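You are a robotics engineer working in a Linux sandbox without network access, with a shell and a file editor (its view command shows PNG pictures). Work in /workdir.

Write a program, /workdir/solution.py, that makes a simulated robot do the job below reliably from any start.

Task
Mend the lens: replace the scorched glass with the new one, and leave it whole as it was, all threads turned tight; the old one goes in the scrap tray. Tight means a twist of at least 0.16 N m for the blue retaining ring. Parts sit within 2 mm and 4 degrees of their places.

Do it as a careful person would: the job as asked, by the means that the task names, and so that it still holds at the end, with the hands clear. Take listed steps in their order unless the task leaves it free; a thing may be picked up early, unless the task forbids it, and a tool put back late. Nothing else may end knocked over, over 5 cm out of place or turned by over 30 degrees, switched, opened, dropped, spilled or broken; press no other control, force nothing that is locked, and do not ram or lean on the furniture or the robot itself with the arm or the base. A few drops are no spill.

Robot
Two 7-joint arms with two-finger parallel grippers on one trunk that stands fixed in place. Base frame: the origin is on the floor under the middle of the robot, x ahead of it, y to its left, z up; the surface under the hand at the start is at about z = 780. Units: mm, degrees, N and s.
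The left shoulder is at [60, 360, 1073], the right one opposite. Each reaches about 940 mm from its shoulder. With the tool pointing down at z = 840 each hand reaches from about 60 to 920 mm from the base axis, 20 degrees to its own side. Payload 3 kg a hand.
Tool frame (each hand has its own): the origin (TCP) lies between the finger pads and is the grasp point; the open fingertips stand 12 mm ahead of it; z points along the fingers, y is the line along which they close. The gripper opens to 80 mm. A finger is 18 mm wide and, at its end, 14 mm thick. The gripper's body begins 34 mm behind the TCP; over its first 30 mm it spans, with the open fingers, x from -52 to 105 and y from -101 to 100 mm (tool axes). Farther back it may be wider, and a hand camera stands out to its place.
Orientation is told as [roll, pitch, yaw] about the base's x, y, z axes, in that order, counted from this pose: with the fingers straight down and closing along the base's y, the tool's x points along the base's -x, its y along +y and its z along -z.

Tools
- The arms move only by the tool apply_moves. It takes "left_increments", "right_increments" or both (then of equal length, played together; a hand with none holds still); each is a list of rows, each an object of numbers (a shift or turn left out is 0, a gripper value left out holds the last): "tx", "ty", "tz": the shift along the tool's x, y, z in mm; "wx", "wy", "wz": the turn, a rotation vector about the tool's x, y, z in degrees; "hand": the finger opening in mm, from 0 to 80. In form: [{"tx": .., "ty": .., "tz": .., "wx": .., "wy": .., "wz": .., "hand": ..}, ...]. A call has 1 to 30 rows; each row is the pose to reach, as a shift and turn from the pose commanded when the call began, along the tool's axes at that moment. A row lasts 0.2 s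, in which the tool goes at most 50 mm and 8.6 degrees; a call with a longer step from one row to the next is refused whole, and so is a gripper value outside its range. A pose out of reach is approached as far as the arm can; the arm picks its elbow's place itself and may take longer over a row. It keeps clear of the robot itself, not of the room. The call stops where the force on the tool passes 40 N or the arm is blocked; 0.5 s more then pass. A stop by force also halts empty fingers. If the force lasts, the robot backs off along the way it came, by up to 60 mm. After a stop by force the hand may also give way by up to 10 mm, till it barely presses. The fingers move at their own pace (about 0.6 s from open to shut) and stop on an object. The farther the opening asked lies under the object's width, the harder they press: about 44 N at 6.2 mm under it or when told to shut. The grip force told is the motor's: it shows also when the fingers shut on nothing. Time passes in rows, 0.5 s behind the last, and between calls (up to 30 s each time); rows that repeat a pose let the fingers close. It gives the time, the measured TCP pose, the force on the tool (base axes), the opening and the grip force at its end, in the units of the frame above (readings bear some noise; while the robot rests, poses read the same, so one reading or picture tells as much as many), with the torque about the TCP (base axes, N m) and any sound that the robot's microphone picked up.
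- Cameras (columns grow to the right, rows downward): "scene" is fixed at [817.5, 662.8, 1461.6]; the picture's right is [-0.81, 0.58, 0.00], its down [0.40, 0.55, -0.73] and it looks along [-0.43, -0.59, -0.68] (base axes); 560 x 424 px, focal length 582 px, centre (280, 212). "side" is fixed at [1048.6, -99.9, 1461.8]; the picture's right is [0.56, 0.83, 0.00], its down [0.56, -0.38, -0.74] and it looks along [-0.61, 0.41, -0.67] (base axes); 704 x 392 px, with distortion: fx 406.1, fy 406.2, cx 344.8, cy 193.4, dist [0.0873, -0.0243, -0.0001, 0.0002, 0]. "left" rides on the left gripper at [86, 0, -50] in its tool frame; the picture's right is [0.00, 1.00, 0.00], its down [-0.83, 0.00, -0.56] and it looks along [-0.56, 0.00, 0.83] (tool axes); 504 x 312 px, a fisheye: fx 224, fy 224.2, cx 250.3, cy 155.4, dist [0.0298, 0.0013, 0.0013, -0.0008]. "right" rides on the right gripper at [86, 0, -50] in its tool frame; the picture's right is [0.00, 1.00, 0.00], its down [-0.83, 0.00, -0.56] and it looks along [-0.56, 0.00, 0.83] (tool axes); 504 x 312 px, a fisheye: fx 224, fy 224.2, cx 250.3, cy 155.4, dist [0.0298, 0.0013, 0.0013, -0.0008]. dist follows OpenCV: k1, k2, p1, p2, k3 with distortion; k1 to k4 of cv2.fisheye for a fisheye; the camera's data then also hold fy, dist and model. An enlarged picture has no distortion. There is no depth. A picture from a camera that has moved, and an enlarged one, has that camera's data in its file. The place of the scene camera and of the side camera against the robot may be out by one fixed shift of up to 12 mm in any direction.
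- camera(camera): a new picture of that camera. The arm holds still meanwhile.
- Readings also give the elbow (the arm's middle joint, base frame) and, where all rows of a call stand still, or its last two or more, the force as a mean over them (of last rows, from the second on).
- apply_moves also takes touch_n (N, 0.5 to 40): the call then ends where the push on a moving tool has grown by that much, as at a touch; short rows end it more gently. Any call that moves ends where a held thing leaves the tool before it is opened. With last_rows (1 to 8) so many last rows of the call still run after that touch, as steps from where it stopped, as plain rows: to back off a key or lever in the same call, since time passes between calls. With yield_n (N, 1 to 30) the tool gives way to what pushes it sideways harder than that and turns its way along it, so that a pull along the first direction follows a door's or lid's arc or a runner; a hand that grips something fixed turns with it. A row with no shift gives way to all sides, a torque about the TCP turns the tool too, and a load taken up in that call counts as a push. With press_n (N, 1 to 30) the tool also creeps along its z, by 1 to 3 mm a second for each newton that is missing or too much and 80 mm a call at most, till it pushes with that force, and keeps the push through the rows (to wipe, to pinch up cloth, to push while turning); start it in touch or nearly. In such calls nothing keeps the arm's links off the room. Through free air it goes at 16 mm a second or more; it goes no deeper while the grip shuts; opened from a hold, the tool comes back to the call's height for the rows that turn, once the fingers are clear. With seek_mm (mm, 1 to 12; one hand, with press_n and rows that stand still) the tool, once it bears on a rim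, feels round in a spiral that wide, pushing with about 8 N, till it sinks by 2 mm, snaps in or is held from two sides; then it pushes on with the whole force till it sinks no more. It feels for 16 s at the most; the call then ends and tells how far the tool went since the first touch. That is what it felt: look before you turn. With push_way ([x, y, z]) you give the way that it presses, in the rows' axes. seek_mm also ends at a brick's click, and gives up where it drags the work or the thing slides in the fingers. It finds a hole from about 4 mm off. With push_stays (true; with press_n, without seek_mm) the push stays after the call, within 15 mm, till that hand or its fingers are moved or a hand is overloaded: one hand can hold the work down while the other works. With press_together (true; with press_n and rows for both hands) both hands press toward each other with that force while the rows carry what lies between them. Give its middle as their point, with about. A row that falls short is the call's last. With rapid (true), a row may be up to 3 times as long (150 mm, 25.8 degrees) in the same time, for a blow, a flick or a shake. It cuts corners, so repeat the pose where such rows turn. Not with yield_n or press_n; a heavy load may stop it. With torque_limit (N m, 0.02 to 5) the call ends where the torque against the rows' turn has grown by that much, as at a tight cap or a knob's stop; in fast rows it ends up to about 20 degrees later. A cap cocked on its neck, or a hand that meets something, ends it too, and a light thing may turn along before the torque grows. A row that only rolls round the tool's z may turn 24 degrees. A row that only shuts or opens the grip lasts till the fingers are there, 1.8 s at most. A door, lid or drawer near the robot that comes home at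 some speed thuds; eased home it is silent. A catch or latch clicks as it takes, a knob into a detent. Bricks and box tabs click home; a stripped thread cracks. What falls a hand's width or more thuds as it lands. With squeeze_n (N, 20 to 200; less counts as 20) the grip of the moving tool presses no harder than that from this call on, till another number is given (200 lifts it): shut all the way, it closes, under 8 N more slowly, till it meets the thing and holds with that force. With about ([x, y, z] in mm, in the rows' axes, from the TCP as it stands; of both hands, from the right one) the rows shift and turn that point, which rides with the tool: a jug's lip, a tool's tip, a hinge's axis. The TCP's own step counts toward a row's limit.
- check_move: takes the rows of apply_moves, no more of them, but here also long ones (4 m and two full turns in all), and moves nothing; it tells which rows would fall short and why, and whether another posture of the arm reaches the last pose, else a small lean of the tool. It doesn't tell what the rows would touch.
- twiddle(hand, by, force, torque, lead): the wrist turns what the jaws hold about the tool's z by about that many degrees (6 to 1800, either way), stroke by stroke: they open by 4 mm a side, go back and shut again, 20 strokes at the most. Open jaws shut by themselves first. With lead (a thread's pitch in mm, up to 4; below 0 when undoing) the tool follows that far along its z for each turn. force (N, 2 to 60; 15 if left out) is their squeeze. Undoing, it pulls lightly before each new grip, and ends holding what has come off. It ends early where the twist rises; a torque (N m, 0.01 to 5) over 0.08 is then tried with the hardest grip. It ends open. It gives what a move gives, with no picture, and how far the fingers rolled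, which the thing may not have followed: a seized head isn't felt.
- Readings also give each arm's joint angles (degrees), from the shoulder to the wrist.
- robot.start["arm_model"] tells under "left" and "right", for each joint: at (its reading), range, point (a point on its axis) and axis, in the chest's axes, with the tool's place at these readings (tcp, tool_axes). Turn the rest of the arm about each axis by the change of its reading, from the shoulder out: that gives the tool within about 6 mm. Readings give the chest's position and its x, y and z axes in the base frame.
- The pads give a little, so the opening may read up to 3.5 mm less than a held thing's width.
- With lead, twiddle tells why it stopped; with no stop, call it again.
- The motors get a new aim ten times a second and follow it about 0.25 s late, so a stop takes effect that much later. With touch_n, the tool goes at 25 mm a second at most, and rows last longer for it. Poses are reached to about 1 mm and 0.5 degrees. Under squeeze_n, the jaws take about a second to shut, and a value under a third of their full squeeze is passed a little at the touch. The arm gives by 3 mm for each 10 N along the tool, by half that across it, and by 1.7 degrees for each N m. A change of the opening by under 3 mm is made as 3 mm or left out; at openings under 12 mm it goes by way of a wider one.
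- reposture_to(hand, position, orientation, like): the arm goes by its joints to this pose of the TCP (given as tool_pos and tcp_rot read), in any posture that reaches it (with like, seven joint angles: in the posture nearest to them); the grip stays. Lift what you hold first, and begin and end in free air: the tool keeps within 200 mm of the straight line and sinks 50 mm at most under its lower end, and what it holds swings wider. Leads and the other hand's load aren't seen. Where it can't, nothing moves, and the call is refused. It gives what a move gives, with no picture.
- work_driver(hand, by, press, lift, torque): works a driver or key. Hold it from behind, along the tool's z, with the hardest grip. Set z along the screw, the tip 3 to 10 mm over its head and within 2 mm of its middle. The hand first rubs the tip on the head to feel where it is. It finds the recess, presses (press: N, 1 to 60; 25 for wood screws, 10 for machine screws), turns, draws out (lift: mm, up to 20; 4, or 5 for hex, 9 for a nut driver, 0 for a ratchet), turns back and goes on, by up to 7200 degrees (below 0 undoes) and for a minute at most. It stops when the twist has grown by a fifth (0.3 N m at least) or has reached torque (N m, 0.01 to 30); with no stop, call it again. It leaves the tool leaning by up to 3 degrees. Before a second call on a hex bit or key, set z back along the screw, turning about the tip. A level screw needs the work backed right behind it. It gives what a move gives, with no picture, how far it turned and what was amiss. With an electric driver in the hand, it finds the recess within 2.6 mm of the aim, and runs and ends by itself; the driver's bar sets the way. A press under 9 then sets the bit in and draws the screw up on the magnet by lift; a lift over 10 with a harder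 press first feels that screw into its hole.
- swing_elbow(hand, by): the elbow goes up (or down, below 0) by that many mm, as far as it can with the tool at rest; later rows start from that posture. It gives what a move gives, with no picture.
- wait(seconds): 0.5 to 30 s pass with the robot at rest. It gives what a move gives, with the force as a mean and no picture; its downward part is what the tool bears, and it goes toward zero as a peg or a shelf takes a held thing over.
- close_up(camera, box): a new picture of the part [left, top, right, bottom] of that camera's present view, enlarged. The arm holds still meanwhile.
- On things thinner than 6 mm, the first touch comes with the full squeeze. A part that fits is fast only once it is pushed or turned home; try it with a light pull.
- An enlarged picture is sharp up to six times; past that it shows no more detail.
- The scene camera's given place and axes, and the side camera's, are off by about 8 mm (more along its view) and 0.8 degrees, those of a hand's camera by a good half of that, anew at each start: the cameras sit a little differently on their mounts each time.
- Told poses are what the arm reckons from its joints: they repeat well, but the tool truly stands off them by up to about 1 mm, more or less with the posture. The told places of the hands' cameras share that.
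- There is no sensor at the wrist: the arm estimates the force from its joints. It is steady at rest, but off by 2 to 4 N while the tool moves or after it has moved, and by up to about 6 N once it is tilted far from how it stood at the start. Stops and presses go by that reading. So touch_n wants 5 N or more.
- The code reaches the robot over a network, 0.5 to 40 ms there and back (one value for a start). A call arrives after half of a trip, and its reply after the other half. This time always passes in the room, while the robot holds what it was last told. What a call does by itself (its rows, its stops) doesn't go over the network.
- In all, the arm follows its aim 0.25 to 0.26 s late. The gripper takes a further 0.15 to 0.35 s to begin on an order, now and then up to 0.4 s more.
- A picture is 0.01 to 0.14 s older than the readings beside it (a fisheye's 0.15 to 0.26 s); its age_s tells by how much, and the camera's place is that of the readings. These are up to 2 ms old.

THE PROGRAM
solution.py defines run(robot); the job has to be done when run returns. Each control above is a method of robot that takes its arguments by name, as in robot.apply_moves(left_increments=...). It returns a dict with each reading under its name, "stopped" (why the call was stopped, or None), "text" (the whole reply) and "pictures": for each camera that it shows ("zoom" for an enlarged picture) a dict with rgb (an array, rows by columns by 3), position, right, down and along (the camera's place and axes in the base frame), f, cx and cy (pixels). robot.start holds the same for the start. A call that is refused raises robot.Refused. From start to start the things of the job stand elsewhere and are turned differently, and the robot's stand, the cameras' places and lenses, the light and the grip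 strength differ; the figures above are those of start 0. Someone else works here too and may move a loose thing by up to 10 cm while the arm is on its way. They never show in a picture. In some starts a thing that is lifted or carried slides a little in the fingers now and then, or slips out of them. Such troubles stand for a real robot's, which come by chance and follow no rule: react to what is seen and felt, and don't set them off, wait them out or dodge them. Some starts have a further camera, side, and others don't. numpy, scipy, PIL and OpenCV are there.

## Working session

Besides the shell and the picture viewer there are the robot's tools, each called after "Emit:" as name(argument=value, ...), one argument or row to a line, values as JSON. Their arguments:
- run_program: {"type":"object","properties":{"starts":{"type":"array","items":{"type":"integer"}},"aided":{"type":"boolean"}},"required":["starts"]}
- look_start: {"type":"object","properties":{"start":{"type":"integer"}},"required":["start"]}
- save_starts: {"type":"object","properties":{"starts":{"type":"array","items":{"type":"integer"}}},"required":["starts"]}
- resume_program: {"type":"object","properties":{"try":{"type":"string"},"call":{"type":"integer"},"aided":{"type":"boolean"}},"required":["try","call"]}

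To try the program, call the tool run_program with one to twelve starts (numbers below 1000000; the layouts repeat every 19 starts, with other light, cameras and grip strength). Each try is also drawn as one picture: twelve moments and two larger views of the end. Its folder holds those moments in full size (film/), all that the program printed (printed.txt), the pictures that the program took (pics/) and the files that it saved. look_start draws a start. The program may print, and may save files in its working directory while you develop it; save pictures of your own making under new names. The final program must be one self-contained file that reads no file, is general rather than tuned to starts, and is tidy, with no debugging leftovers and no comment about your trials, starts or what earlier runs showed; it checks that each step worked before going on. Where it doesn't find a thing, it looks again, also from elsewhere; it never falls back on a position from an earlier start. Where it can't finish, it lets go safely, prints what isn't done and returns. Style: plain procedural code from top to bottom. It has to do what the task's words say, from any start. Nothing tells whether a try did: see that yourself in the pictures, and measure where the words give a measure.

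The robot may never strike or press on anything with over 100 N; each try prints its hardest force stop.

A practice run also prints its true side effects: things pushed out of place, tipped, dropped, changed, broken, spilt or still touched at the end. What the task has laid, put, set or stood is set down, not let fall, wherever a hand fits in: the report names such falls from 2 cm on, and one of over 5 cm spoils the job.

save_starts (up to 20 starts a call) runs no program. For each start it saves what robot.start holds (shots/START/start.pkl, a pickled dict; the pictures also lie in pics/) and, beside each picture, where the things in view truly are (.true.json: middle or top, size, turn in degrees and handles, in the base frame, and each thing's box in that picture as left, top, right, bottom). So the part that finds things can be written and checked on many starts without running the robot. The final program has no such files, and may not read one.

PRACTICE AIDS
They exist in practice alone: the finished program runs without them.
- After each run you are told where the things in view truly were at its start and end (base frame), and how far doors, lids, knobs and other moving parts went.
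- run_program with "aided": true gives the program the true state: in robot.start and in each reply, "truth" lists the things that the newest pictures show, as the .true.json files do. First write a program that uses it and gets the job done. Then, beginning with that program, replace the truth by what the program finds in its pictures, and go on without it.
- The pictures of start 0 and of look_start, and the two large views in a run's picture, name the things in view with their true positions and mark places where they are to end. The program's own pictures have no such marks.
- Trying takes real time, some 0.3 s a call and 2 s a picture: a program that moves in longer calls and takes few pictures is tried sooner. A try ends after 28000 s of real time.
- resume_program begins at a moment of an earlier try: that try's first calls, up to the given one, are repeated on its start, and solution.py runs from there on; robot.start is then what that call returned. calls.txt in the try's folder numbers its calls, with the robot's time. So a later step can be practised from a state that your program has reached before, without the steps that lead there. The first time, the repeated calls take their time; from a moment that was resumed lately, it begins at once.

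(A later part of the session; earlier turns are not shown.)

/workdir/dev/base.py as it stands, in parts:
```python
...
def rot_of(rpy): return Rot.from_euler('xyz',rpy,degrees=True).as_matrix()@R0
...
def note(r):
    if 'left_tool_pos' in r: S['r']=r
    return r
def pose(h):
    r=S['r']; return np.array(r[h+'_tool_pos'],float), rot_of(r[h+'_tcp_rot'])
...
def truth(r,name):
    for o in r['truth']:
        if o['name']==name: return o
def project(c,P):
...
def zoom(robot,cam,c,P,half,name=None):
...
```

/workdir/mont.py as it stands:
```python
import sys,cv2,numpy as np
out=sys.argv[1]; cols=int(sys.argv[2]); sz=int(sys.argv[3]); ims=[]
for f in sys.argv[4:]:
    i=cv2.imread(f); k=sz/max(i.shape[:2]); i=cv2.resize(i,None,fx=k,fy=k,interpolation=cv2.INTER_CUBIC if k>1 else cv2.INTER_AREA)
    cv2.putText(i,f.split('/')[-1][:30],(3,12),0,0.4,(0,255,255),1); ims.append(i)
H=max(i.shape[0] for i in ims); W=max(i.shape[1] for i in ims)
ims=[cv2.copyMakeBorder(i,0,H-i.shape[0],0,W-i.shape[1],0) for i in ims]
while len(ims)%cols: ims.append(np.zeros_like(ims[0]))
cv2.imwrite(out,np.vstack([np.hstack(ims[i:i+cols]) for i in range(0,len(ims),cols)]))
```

Emit:
resume_program(
  try="004_start1",
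  call=18,
  aided=true,
)

```text
start 1: the program ran to its end; ended at 188 s after 70 calls; force stops 1, the hardest at 40 N; side effects: none; picture: runs/005_start1/film.png
truly, at the start (base frame, mm): lens barrel middle [734.0, 122.0, 817.0], turned -101.0 degrees; new glass middle [766.0, 273.0, 788.0], turned 125.0 degrees; brass pressure ring middle [734.0, 122.0, 866.0], turned -101.0 degrees; blue retaining ring middle [734.0, 122.0, 861.0], turned -101.0 degrees; scorched glass middle [734.0, 122.0, 856.0], turned -101.0 degrees; lens scrap top [600.0, 94.0, 784.0], turned -108.0 degrees; white optics pad middle [615.0, 215.0, 782.0], turned -90.0 degrees; scrap tray middle [600.0, 94.0, 792.0], turned -108.0 degrees; blue reset button middle [838.0, 419.0, 826.0], slid to -0.0 (shut 0.0, open 2.0); grade dial middle [835.0, 478.0, 834.0], turned to -45.0 degrees (shut -45.0, open 45.0); extractor switch middle [835.0, 543.0, 834.0], turned to 40.0 degrees (shut -40.0, open 40.0); keyboard drawer middle [658.0, 380.0, 650.0], slid to 0.0 (shut 0.0, open 240.0)
truly, at the end (base frame, mm): lens barrel middle [715.0, 49.0, 817.0], turned -96.0 degrees; new glass middle [766.0, 273.0, 788.0], turned 125.0 degrees; brass pressure ring middle [740.0, 370.0, 787.0], turned -105.0 degrees; blue retaining ring middle [650.0, 341.0, 797.0], turned -101.0 degrees; scorched glass middle [600.0, 94.0, 792.0], turned -102.0 degrees; lens scrap top [600.0, 94.0, 784.0], turned -108.0 degrees; scrap tray middle [600.0, 94.0, 792.0], turned -108.0 degrees; white optics pad middle [615.0, 215.0, 782.0], turned -90.0 degrees; white lot card middle [855.0, 90.0, 781.0], turned -87.0 degrees; ink pad middle [900.0, 260.0, 788.0], turned -90.0 degrees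; blue reset button middle [838.0, 419.0, 826.0], slid to -0.0 (shut 0.0, open 2.0); rubber stamp middle [930.0, 359.0, 819.0], turned -90.0 degrees; gauge plunger middle [975.0, -60.0, 802.0], slid to -0.0 (shut 0.0, open 10.0); dark piston middle [1053.0, 170.0, 822.0], turned -15.0 degrees; dark piston middle [1053.0, 68.0, 822.0], turned 60.0 degrees; keyboard drawer middle [658.0, 380.0, 650.0], slid to 0.0 (shut 0.0, open 240.0)
truly, parts that move: blue reset button slides from 0 (shut) to 2 (open) mm: -0 at the start, -0 to -0 on the way, -0 at the end; grade dial turns from -45 (shut) to 45 (open) degrees: -45 at the start, -45 to -45 on the way, -45 at the end; extractor switch turns from -40 (shut) to 40 (open) degrees: 40 at the start, 40 to 40 on the way, 40 at the end; keyboard drawer slides from 0 (shut) to 240 (open) mm: 0 at the start, 0 to 0 on the way, 0 at the end; gauge plunger slides from 0 (shut) to 10 (open) mm: -0 at the start, -0 to -0 on the way, -0 at the end; bench scale tare button slides from 0 (shut) to 2 (open) mm: -0 at the start, -0 to -0 on the way, -0 at the end
 stop stopped in row 9 (left hand): the force on the tool changed by as much as was asked; the commanded pose now lies on the row's line, as far along as the tool got
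   TEXT: ["left joints allow a turn about the tool's z of: [240.0, -140.0]", "stopped in row 9 (left hand): the force on the tool changed by as much as was asked; the commanded pose now lies on the row's line, as far along as the tool got"]
open t 161.7 [740.7, 369.5, 798.9] [0.1, -0.1, 0.1] F [-2.1, 1.4, 2.4] M [-0.2, -0.24, 0.12] gap 70.4 0.0 stop None
      blue retaining ring [650.0, 341.0, 797.0] -101.0 0 [780.0, 813.0]
      lens barrel [735.0, 122.0, 817.0] -101.0 0 [780.0, 854.0]
      brass pressure ring [740.0, 370.0, 787.0] -105.0 0 [780.0, 795.0]
      scorched glass [734.0, 122.0, 856.0] -101.0 0 [848.0, 864.0]
      new glass [766.0, 273.0, 788.0] 125.0 0 [780.0, 796.0]
down t 168.4 [735.0, 121.7, 867.5] [0.1, 0.2, 0.0] F [0.5, -0.2, 3.8] M [0.11, 0.02, 0.13] gap 59.4 0.0 stop None
shut t 170.5 [734.2, 121.2, 868.8] [0.0, -0.4, 0.0] F [-0.5, 0.3, 1.0] M [-0.03, 0.0, -0.02] gap 40.5 23.4 stop None
up t 172.0 [734.3, 122.3, 889.6] [-0.3, 0.0, 0.0] F [0.4, 0.6, 0.9] M [0.07, -0.02, 0.0] gap 40.5 23.6 stop None
      blue retaining ring [650.0, 341.0, 797.0] -101.0 0 [780.0, 813.0]
      lens barrel [735.0, 122.0, 817.0] -101.0 0 [780.0, 854.0]
      brass pressure ring [740.0, 370.0, 787.0] -105.0 0 [780.0, 795.0]
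      scorched glass [734.0, 122.0, 877.0] -102.0 0 [869.0, 885.0]
      new glass [766.0, 273.0, 788.0] 125.0 0 [780.0, 796.0]
set t 177.8 [600.0, 93.8, 804.5] [-0.4, 0.2, 0.2] F [0.6, 1.3, 3.8] M [-0.15, 0.03, 0.16] gap 40.3 23.3 stop stopped in row 7 (left hand): the force on the tool changed by as much as was asked; the commanded pose now lies on the row's line, as far along as the tool got
   TEXT: ["left joints allow a turn about the tool's z of: [270.0, -130.0]", "stopped in row 7 (left hand): the force on the tool changed by as much as was asked; the commanded pose now lies on the row's line, as far along as the tool got"]
open t 179.7 [600.0, 93.8, 804.5] [-0.4, 0.2, 0.2] F [0.3, 1.4, 3.8] M [-0.15, 0.01, 0.16] gap 52.4 0.0 stop None
      blue retaining ring [650.0, 341.0, 797.0] -101.0 0 [780.0, 813.0]
      lens barrel [735.0, 122.0, 817.0] -101.0 0 [780.0, 854.0]
      brass pressure ring [740.0, 370.0, 787.0] -105.0 0 [780.0, 795.0]
      scorched glass [600.0, 94.0, 792.0] -102.0 0 [784.0, 800.0]
      new glass [766.0, 273.0, 788.0] 125.0 0 [780.0, 796.0]
```

```bash
cd /workdir; R=$(ls -d runs/* | tail -1); echo $R; cat $R/printed.txt; python3 mont.py /tmp/m.png 4 500 $R/[a-m]_*.png
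```

```text
runs/005_start1
set t 137.3 [650.0, 339.4, 804.0] [-0.1, 0.2, 0.1] F [-1.1, 0.6, 2.7] M [-0.1, -0.09, 0.15] gap 57.0 29.9 stop stopped in row 8 (left hand): the force on the tool changed by as much as was asked; the commanded pose now lies on the row's line, as far along as the tool got
   TEXT: ["left joints allow a turn about the tool's z of: [250.0, -150.0]", "stopped in row 8 (left hand): the force on the tool changed by as much as was asked; the commanded pose now lies on the row's line, as far along as the tool got"]
open t 139.2 [649.6, 340.4, 803.9] [0.0, 0.2, 0.1] F [-0.5, 0.7, 2.4] M [-0.08, -0.08, 0.13] gap 79.9 0.1 stop None
      blue retaining ring [650.0, 341.0, 797.0] -101.0 0 [780.0, 813.0]
      lens barrel [735.0, 122.0, 817.0] -101.0 0 [780.0, 854.0]
      brass pressure ring [734.0, 122.0, 866.0] -101.0 0 [859.0, 874.0]
      scorched glass [734.0, 122.0, 856.0] -101.0 0 [848.0, 864.0]
      new glass [766.0, 273.0, 788.0] 125.0 0 [780.0, 796.0]
down t 149.3 [734.9, 122.8, 877.7] [-0.2, 0.0, -0.4] F [-0.2, 1.1, 3.7] M [-0.1, -0.09, 0.06] gap 59.8 0.1 stop None
shut t 151.5 [734.3, 121.5, 877.8] [-0.2, -0.1, 0.1] F [0.0, 1.5, 3.3] M [-0.15, 0.04, 0.02] gap 40.7 24.0 stop None
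up t 153.0 [734.8, 122.1, 900.5] [0.2, 0.2, 0.1] F [0.9, 1.5, -0.6] M [-0.15, 0.11, -0.12] gap 40.7 24.2 stop None
      blue retaining ring [650.0, 341.0, 797.0] -101.0 0 [780.0, 813.0]
      lens barrel [735.0, 122.0, 817.0] -101.0 0 [780.0, 854.0]
      brass pressure ring [735.0, 123.0, 889.0] -101.0 0 [882.0, 897.0]
      scorched glass [734.0, 122.0, 856.0] -101.0 0 [848.0, 864.0]
      new glass [766.0, 273.0, 788.0] 125.0 0 [780.0, 796.0]
set t 159.7 [740.7, 369.5, 798.9] [0.1, -0.1, 0.1] F [-2.3, 1.6, 2.2] M [-0.23, -0.28, 0.12] gap 40.3 22.7 stop stopped in row 9 (left hand): the force on the tool changed by as much as was asked; the commanded pose now lies on the row's line, as far along as the tool got
   TEXT: ["left joints allow a turn about the tool's z of: [240.0, -140.0]", "stopped in row 9 (left hand): the force on the tool changed by as much as was asked; the commanded pose now lies on the row's line, as far along as the tool got"]
open t 161.7 [740.7, 369.5, 798.9] [0.1, -0.1, 0.1] F [-2.1, 1.4, 2.4] M [-0.2, -0.24, 0.12] gap 70.4 0.0 stop None
      blue retaining ring [650.0, 341.0, 797.0] -101.0 0 [780.0, 813.0]
      lens barrel [735.0, 122.0, 817.0] -101.0 0 [780.0, 854.0]
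      brass pressure ring [740.0, 370.0, 787.0] -105.0 0 [780.0, 795.0]
      scorched glass [734.0, 122.0, 856.0] -101.0 0 [848.0, 864.0]
      new glass [766.0, 273.0, 788.0] 125.0 0 [780.0, 796.0]
down t 168.4 [735.0, 121.7, 867.5] [0.1, 0.2, 0.0] F [0.5, -0.2, 3.8] M [0.11, 0.02, 0.13] gap 59.4 0.0 stop None
shut t 170.5 [734.2, 121.2, 868.8] [0.0, -0.4, 0.0] F [-0.5, 0.3, 1.0] M [-0.03, 0.0, -0.02] gap 40.5 23.4 stop None
up t 172.0 [734.3, 122.3, 889.6] [-0.3, 0.0, 0.0] F [0.4, 0.6, 0.9] M [0.07, -0.02, 0.0] gap 40.5 23.6 stop None
      blue retaining ring [650.0, 341.0, 797.0] -101.0 0 [780.0, 813.0]
      lens barrel [735.0, 122.0, 817.0] -101.0 0 [780.0, 854.0]
      brass pressure ring [740.0, 370.0, 787.0] -105.0 0 [780.0, 795.0]
      scorched glass [734.0, 122.0, 877.0] -102.0 0 [869.0, 885.0]
      new glass [766.0, 273.0, 788.0] 125.0 0 [780.0, 796.0]
set t 177.8 [600.0, 93.8, 804.5] [-0.4, 0.2, 0.2] F [0.6, 1.3, 3.8] M [-0.15, 0.03, 0.16] gap 40.3 23.3 stop stopped in row 7 (left hand): the force on the tool changed by as much as was asked; the commanded pose now lies on the row's line, as far along as the tool got
   TEXT: ["left joints allow a turn about the tool's z of: [270.0, -130.0]", "stopped in row 7 (left hand): the force on the tool changed by as much as was asked; the commanded pose now lies on the row's line, as far along as the tool got"]
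open t 179.7 [600.0, 93.8, 804.5] [-0.4, 0.2, 0.2] F [0.3, 1.4, 3.8] M [-0.15, 0.01, 0.16] gap 52.4 0.0 stop None
      blue retaining ring [650.0, 341.0, 797.0] -101.0 0 [780.0, 813.0]
      lens barrel [735.0, 122.0, 817.0] -101.0 0 [780.0, 854.0]
      brass pressure ring [740.0, 370.0, 787.0] -105.0 0 [780.0, 795.0]
      scorched glass [600.0, 94.0, 792.0] -102.0 0 [784.0, 800.0]
      new glass [766.0, 273.0, 788.0] 125.0 0 [780.0, 796.0]
```

View /tmp/m.png

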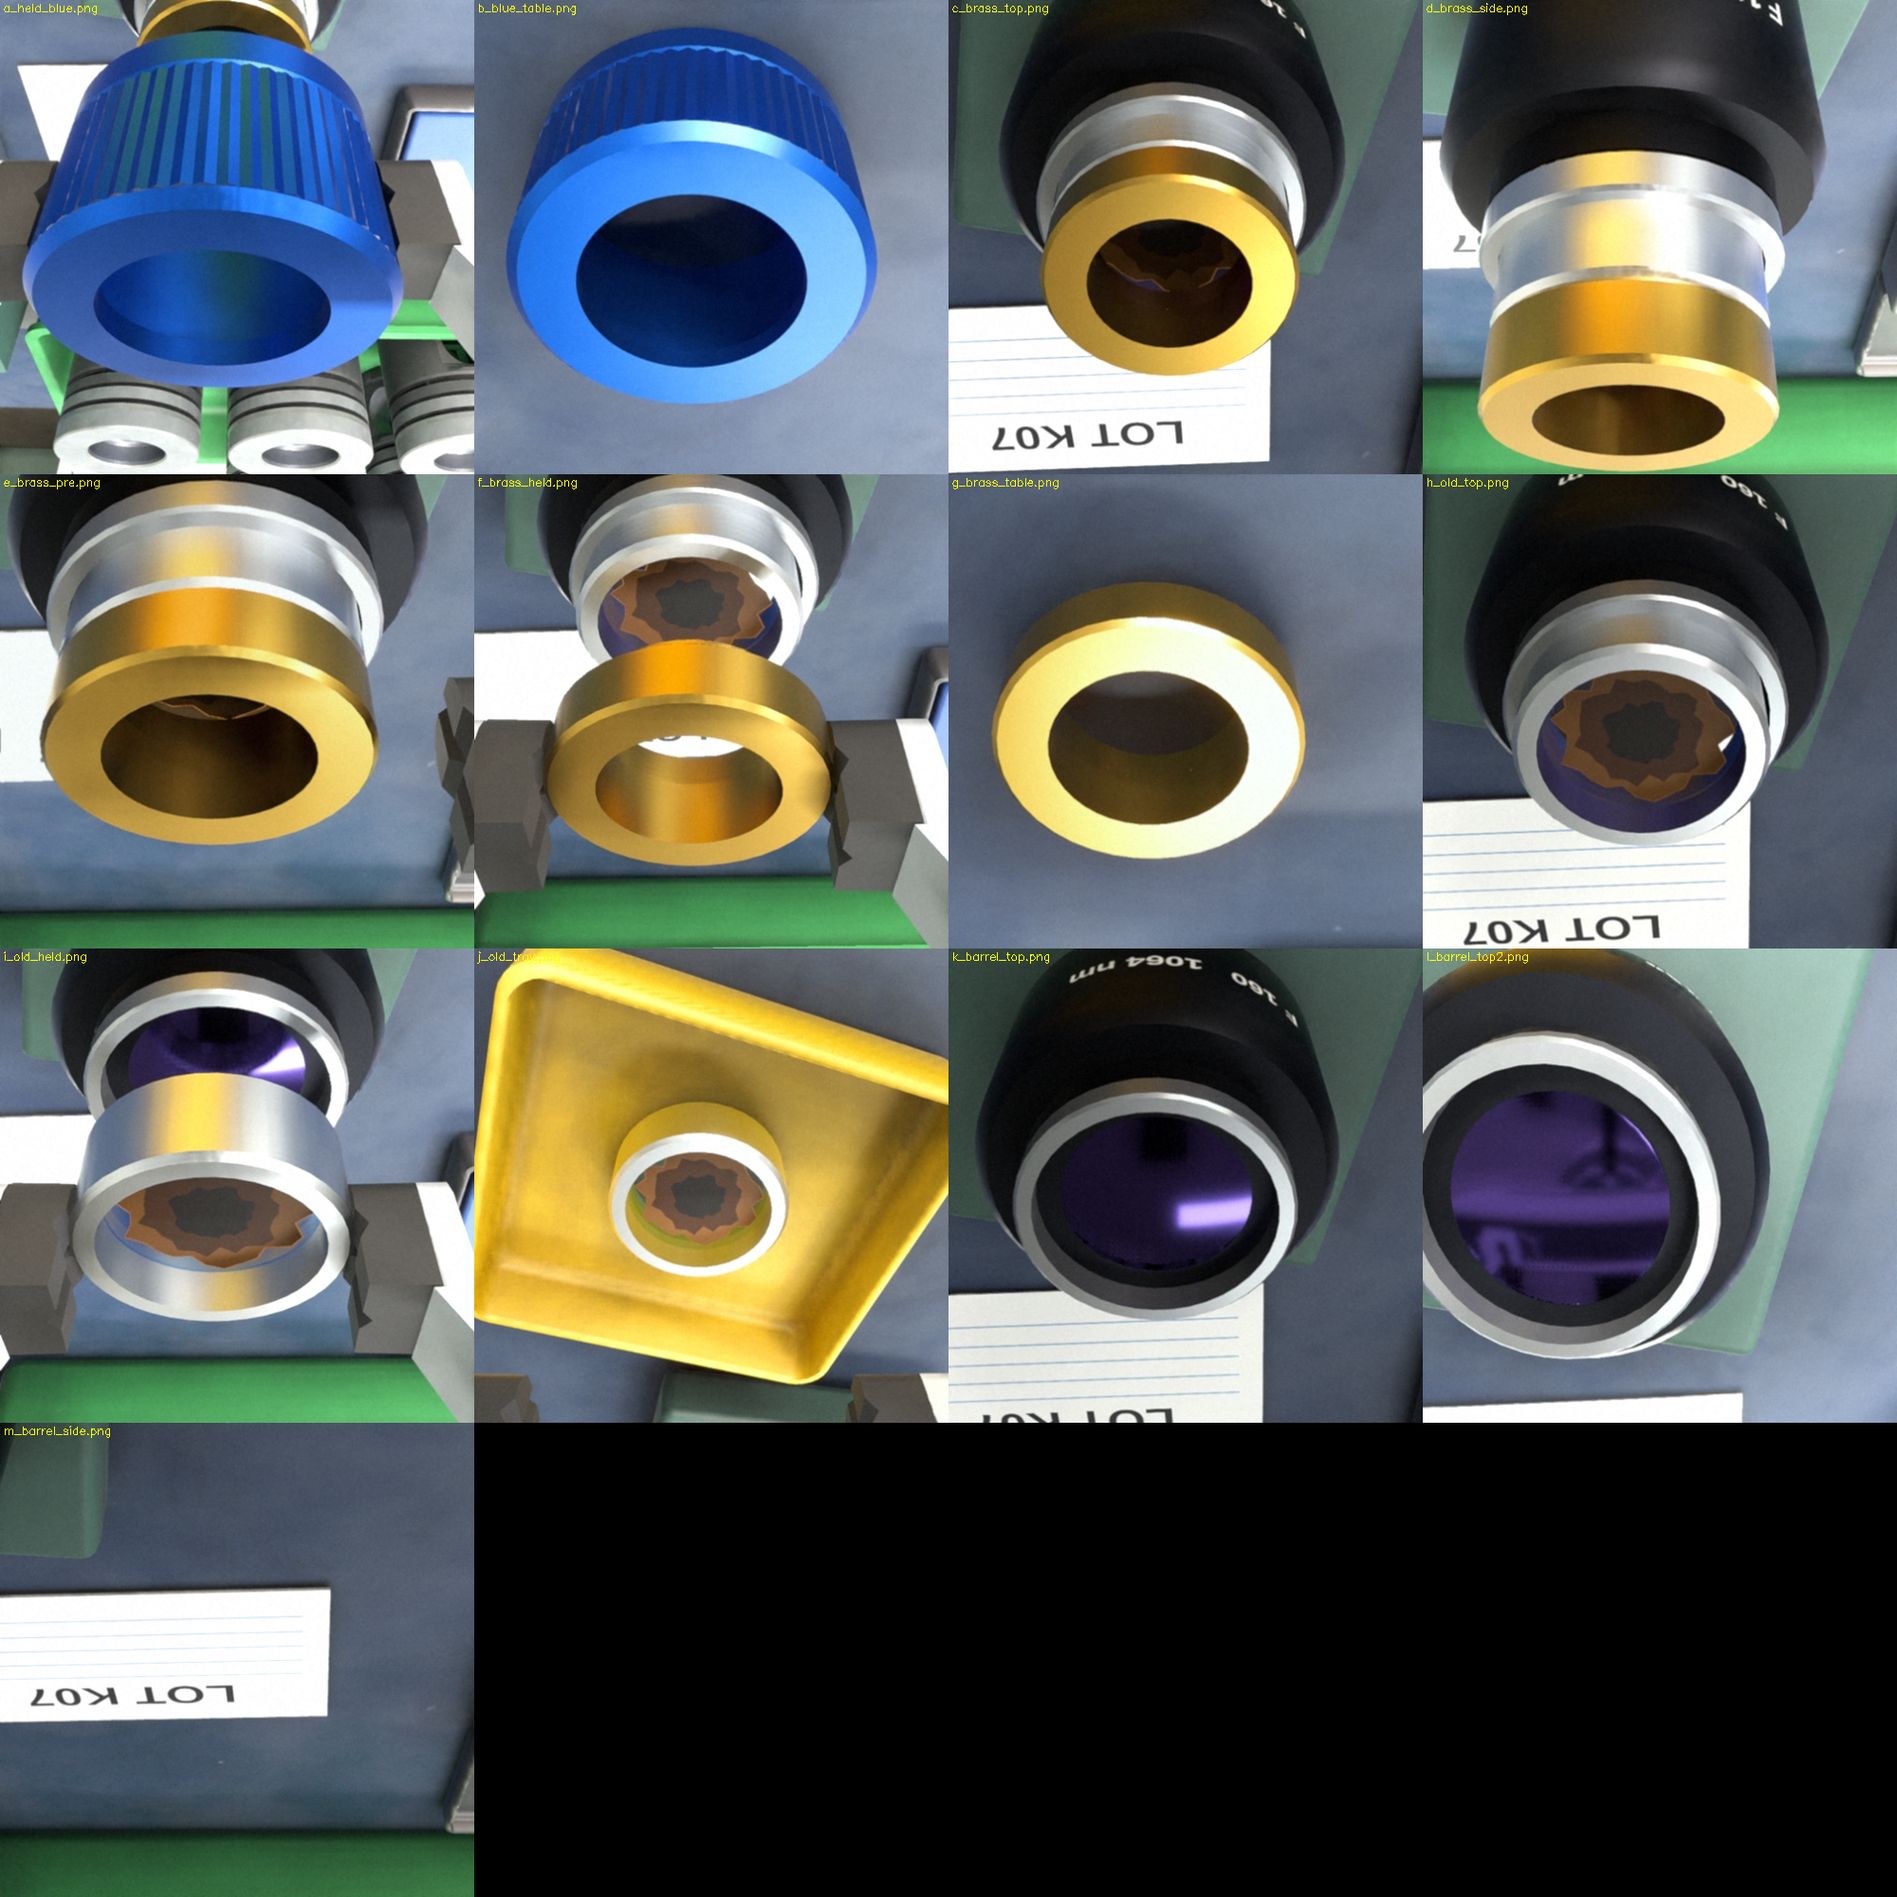

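View /workdir/runs/005_start1/film.png

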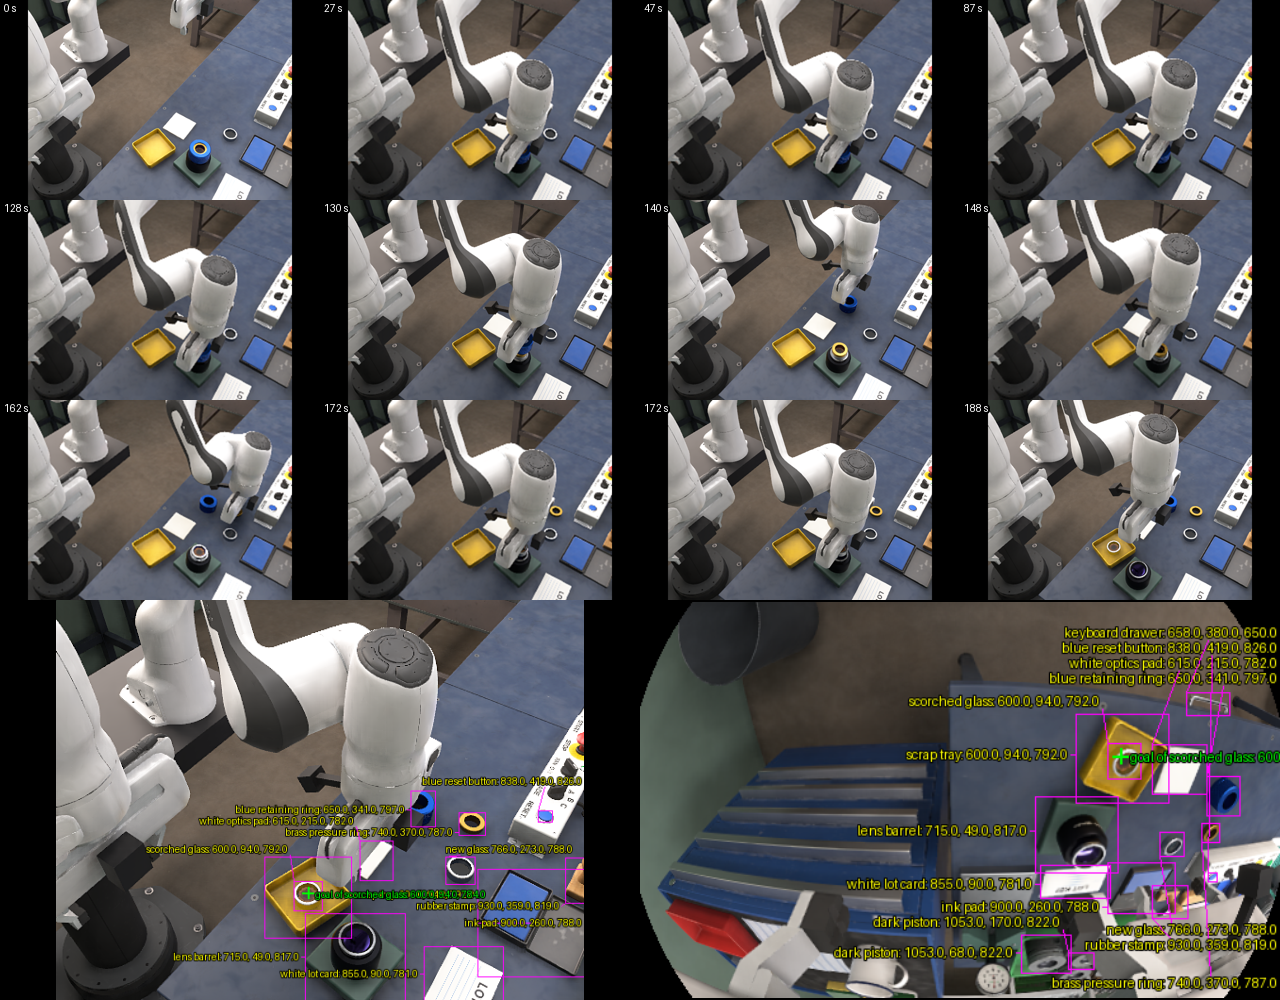

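```bash
cd /workdir; tail -16 runs/005_start1/calls.txt; ls runs/005_start1/film; ls runs/005_start1/pics | tail -12; cat runs/005_start1/pics/$(ls runs/005_start1/pics | grep left.json | tail -1)
```

```text
73 180.7 s apply_moves
74 180.7 s camera
75 180.7 s camera
76 180.7 s close_up
77 181.9 s apply_moves
78 183.2 s apply_moves
79 183.2 s camera
80 183.2 s close_up
81 184.2 s apply_moves
82 184.2 s camera
83 184.2 s close_up
84 185.4 s apply_moves
85 186.5 s apply_moves
86 186.6 s camera
87 186.6 s close_up
88 187.7 s apply_moves
00_0s.png
01_27s.png
02_47s.png
03_87s.png
04_128s.png
05_130s.png
06_140s.png
07_148s.png
08_162s.png
09_172s.png
10_172s.png
11_188s.png
091_left.json
091_left.png
092_zoom.json
092_zoom.png
094_left.json
094_left.png
095_zoom.json
095_zoom.png
098_left.json
098_left.png
099_zoom.json
099_zoom.png
{"position": [599.4, 121.7, 905.6], "right": [0.0066, 1.0, -0.0078], "down": [0.8305, -0.0011, 0.5569], "along": [0.5569, -0.0101, -0.8305], "f": 224.0, "cx": 250.3, "cy": 155.4, "fy": 224.2, "dist": [0.0298, 0.0013, 0.0013, -0.0008], "model": "fisheye", "age_s": 0.22}
```

```bash
cd /workdir; cat > dev/geo1.py <<'E'
import sys,pickle,numpy as np,cv2
sys.path.insert(0,'dev')
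from base import project
from scipy.optimize import minimize
from scipy.ndimage import map_coordinates, gaussian_filter
def polar(z,C,rs,n=360):
    a=np.linspace(0,2*np.pi,n,endpoint=False)
    P=np.stack([C[0]+np.outer(rs,np.cos(a)),C[1]+np.outer(rs,np.sin(a)),np.full((len(rs),n),C[2])],-1)
    uv=project(z,P.reshape(-1,3)).reshape(len(rs),n,2).astype(np.float32)
    return cv2.remap(z['rgb'],uv[...,0],uv[...,1],cv2.INTER_LINEAR)
def score(z,C,r):
    p=polar(z,C,np.array([r-.25,r+.25])).astype(float)
    return np.sqrt(np.linalg.norm(p[1]-p[0],axis=1)).mean()
out=[]
for f,C,r in [('003_start1/z_top',(734.3,122,878),17),('003_start1/z_top2',(734.3,122,878),17),('005_start1/c_brass_top',(734.5,122,874),13),('005_start1/h_old_top',(734.5,122,864),17),('003_start1/z_new',(766,273,796),17),('005_start1/k_barrel_top',(734.5,122,854),22)]:
    z=pickle.load(open(f'runs/{f}.pkl','rb'))
    best=max(((score(z,(C[0]+dx,C[1]+dy,C[2]),r+dr),dx,dy,dr) for dx in np.arange(-6,6,.5) for dy in np.arange(-5,5,.5) for dr in np.arange(-1.5,1.6,.5)))
    o=minimize(lambda x:-score(z,(C[0]+x[0],C[1]+x[1],C[2]),r+x[2]),best[1:],method='Nelder-Mead',options=dict(initial_simplex=np.array(best[1:])+np.r_[[[0,0,0]],np.eye(3)*.2]))
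    print(f,o.x,r+o.x[2],-o.fun)
    rs=np.arange(10,32,.05)
    p=polar(z,(C[0]+o.x[0],C[1]+o.x[1],C[2]),rs,720)
    for k in range(10,32):
        cv2.line(p,(0,(k-10)*20),(12,(k-10)*20),(255,0,0)); cv2.putText(p,str(k),(14,(k-10)*20+4),0,.4,(255,0,0))
        cv2.line(p,(355,(k-10)*20),(365,(k-10)*20),(255,0,0))
    out.append(p)
cv2.imwrite('/tmp/m.png',np.vstack([np.hstack(out[i:i+2]) for i in (0,2,4)])[:,:,::-1])
E
python3 dev/geo1.py
```

```text
003_start1/z_top [ 4.20058999 -4.42682982  1.13154662] 18.131546622353728 10.929946386093597
003_start1/z_top2 [ 4.66331741 -4.20395355  1.3690629 ] 18.369062895672123 11.71184258013442
005_start1/c_brass_top [ 3.48748718 -3.47168488  0.45386387] 13.453863871296507 15.390621424212574
005_start1/h_old_top [ 2.05881444 -3.66337496 -0.13206059] 16.867939406485053 15.505623768492532
003_start1/z_new [ 4.8781868  -4.67358127  0.19113413] 17.191134132045455 16.026382920582595
005_start1/k_barrel_top [ 4.72038859 -5.54292486 -0.42422544] 21.575774560818903 13.832384600178104
```

View /tmp/m.png

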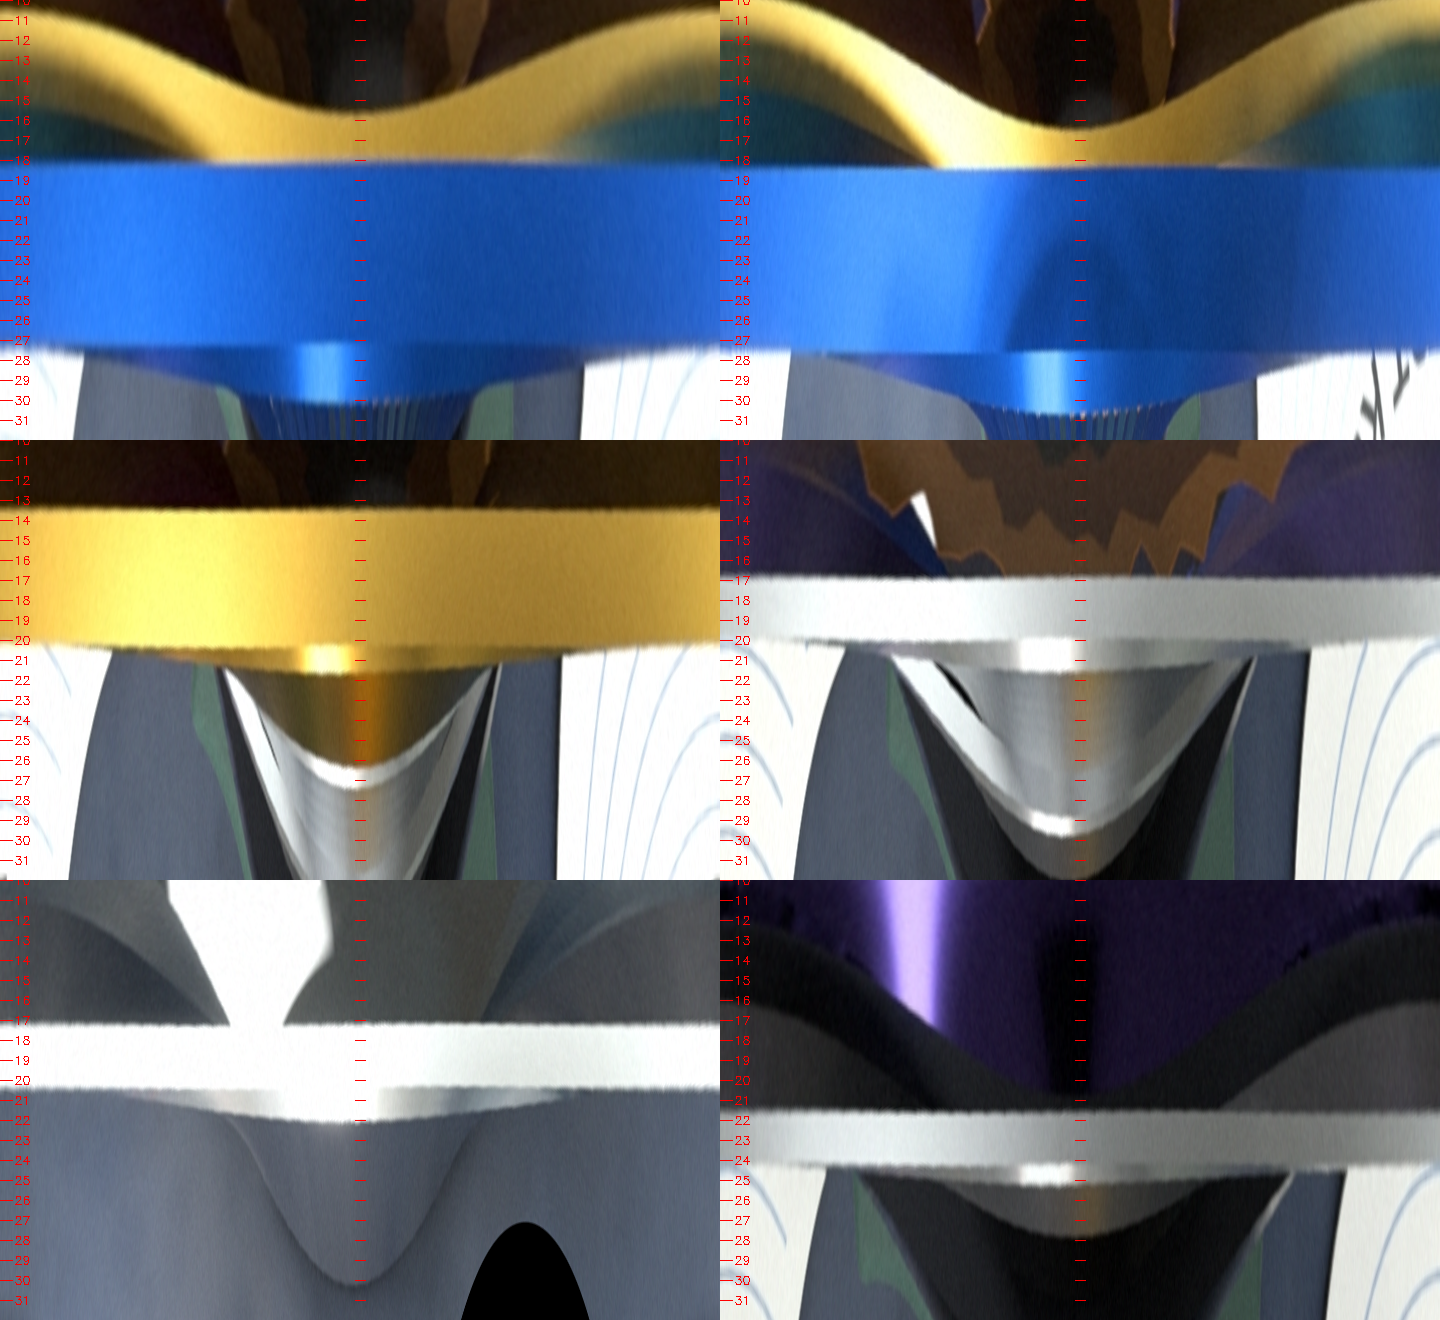

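```bash
cd /workdir; cat > dev/e4.py <<'E'
class Arm: pass
CMD={}
def cgo(robot,h,p,R=None,hand=None,step=40,astep=8,hold=0,**kw):
    p0,Ra=CMD[h]
    if R is None: R=Ra
    d=Ra.T@(np.array(p,float)-p0); w=Rot.from_matrix(Ra.T@R).as_rotvec(degrees=True)
    n=int(max(1,np.ceil(np.linalg.norm(d)/step),np.ceil(np.linalg.norm(w)/astep)))
    n=min(n,30-hold)
    rows=[]
    for i in list(range(1,n+1))+[n]*hold:
        k=i/n
        row=dict(zip(('tx','ty','tz','wx','wy','wz'),[float(x) for x in np.r_[d*k,w*k]]))
        if hand is not None: row['hand']=hand
        rows.append(row)
    r=note(robot.apply_moves(**{h+'_increments':rows},**kw))
    CMD[h]=(np.array(p,float),R)
    q,Q=pose(h)
    print('err',np.round(q-p,2),np.round(Rot.from_matrix(Q@R.T).as_rotvec(degrees=True),2),r[h+'_contact_force'],r[h+'_moment'],r['stopped'])
    return r
def run(robot):
    r=note(robot.start)
    B=np.array(truth(r,'lens barrel')['centre']); B[2]=878
    h='left' if np.hypot(B[0]-60,B[1]-360)<np.hypot(B[0]-60,B[1]+360) else 'right'
    CMD[h]=pose(h)
    data=[]
    for dx,dy,z,rpy in [(0,0,980,(0,0,0)),(0,0,980,(0,0,70)),(0,0,915,(0,0,70)),(0,0,915,(0,0,0)),(0,0,915,(0,0,-70)),(0,0,980,(0,0,-70)),(-30,0,940,(0,0,0)),(-20,0,940,(0,-20,0)),(-30,0,940,(0,15,0)),(-30,0,940,(20,0,0)),(-30,0,940,(-20,0,0)),(-30,40,940,(0,0,0))]:
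        cgo(robot,h,[B[0]+dx,B[1]+dy,z],rot_of(rpy),hold=2)
        c=robot.camera(camera=h)['pictures'][h]
        dist=np.linalg.norm(B-c['position'])
        zz=zoom(robot,h,c,B,224*42/dist)
        data.append(dict(c=c,z=zz,pose=pose(h),B=B))
    pickle.dump(data,open('calib.pkl','wb'))
    p=np.array([B[0],B[1],920]); D=rot_of([0,0,0])
    cgo(robot,h,p,D)
    for i in range(3): cgo(robot,h,p,D,hold=3)
    for i in range(6): cgo(robot,h,p+[0.3*(i+1),0,0],D)
    for i in range(6): cgo(robot,h,p+[1.8,0.3*(i+1),0],D)
    for i in range(6): cgo(robot,h,p+[0,0,-3*(i+1)],D,step=1)
E
cat dev/base.py dev/e4.py > solution.py
```

```text
(no output)
```

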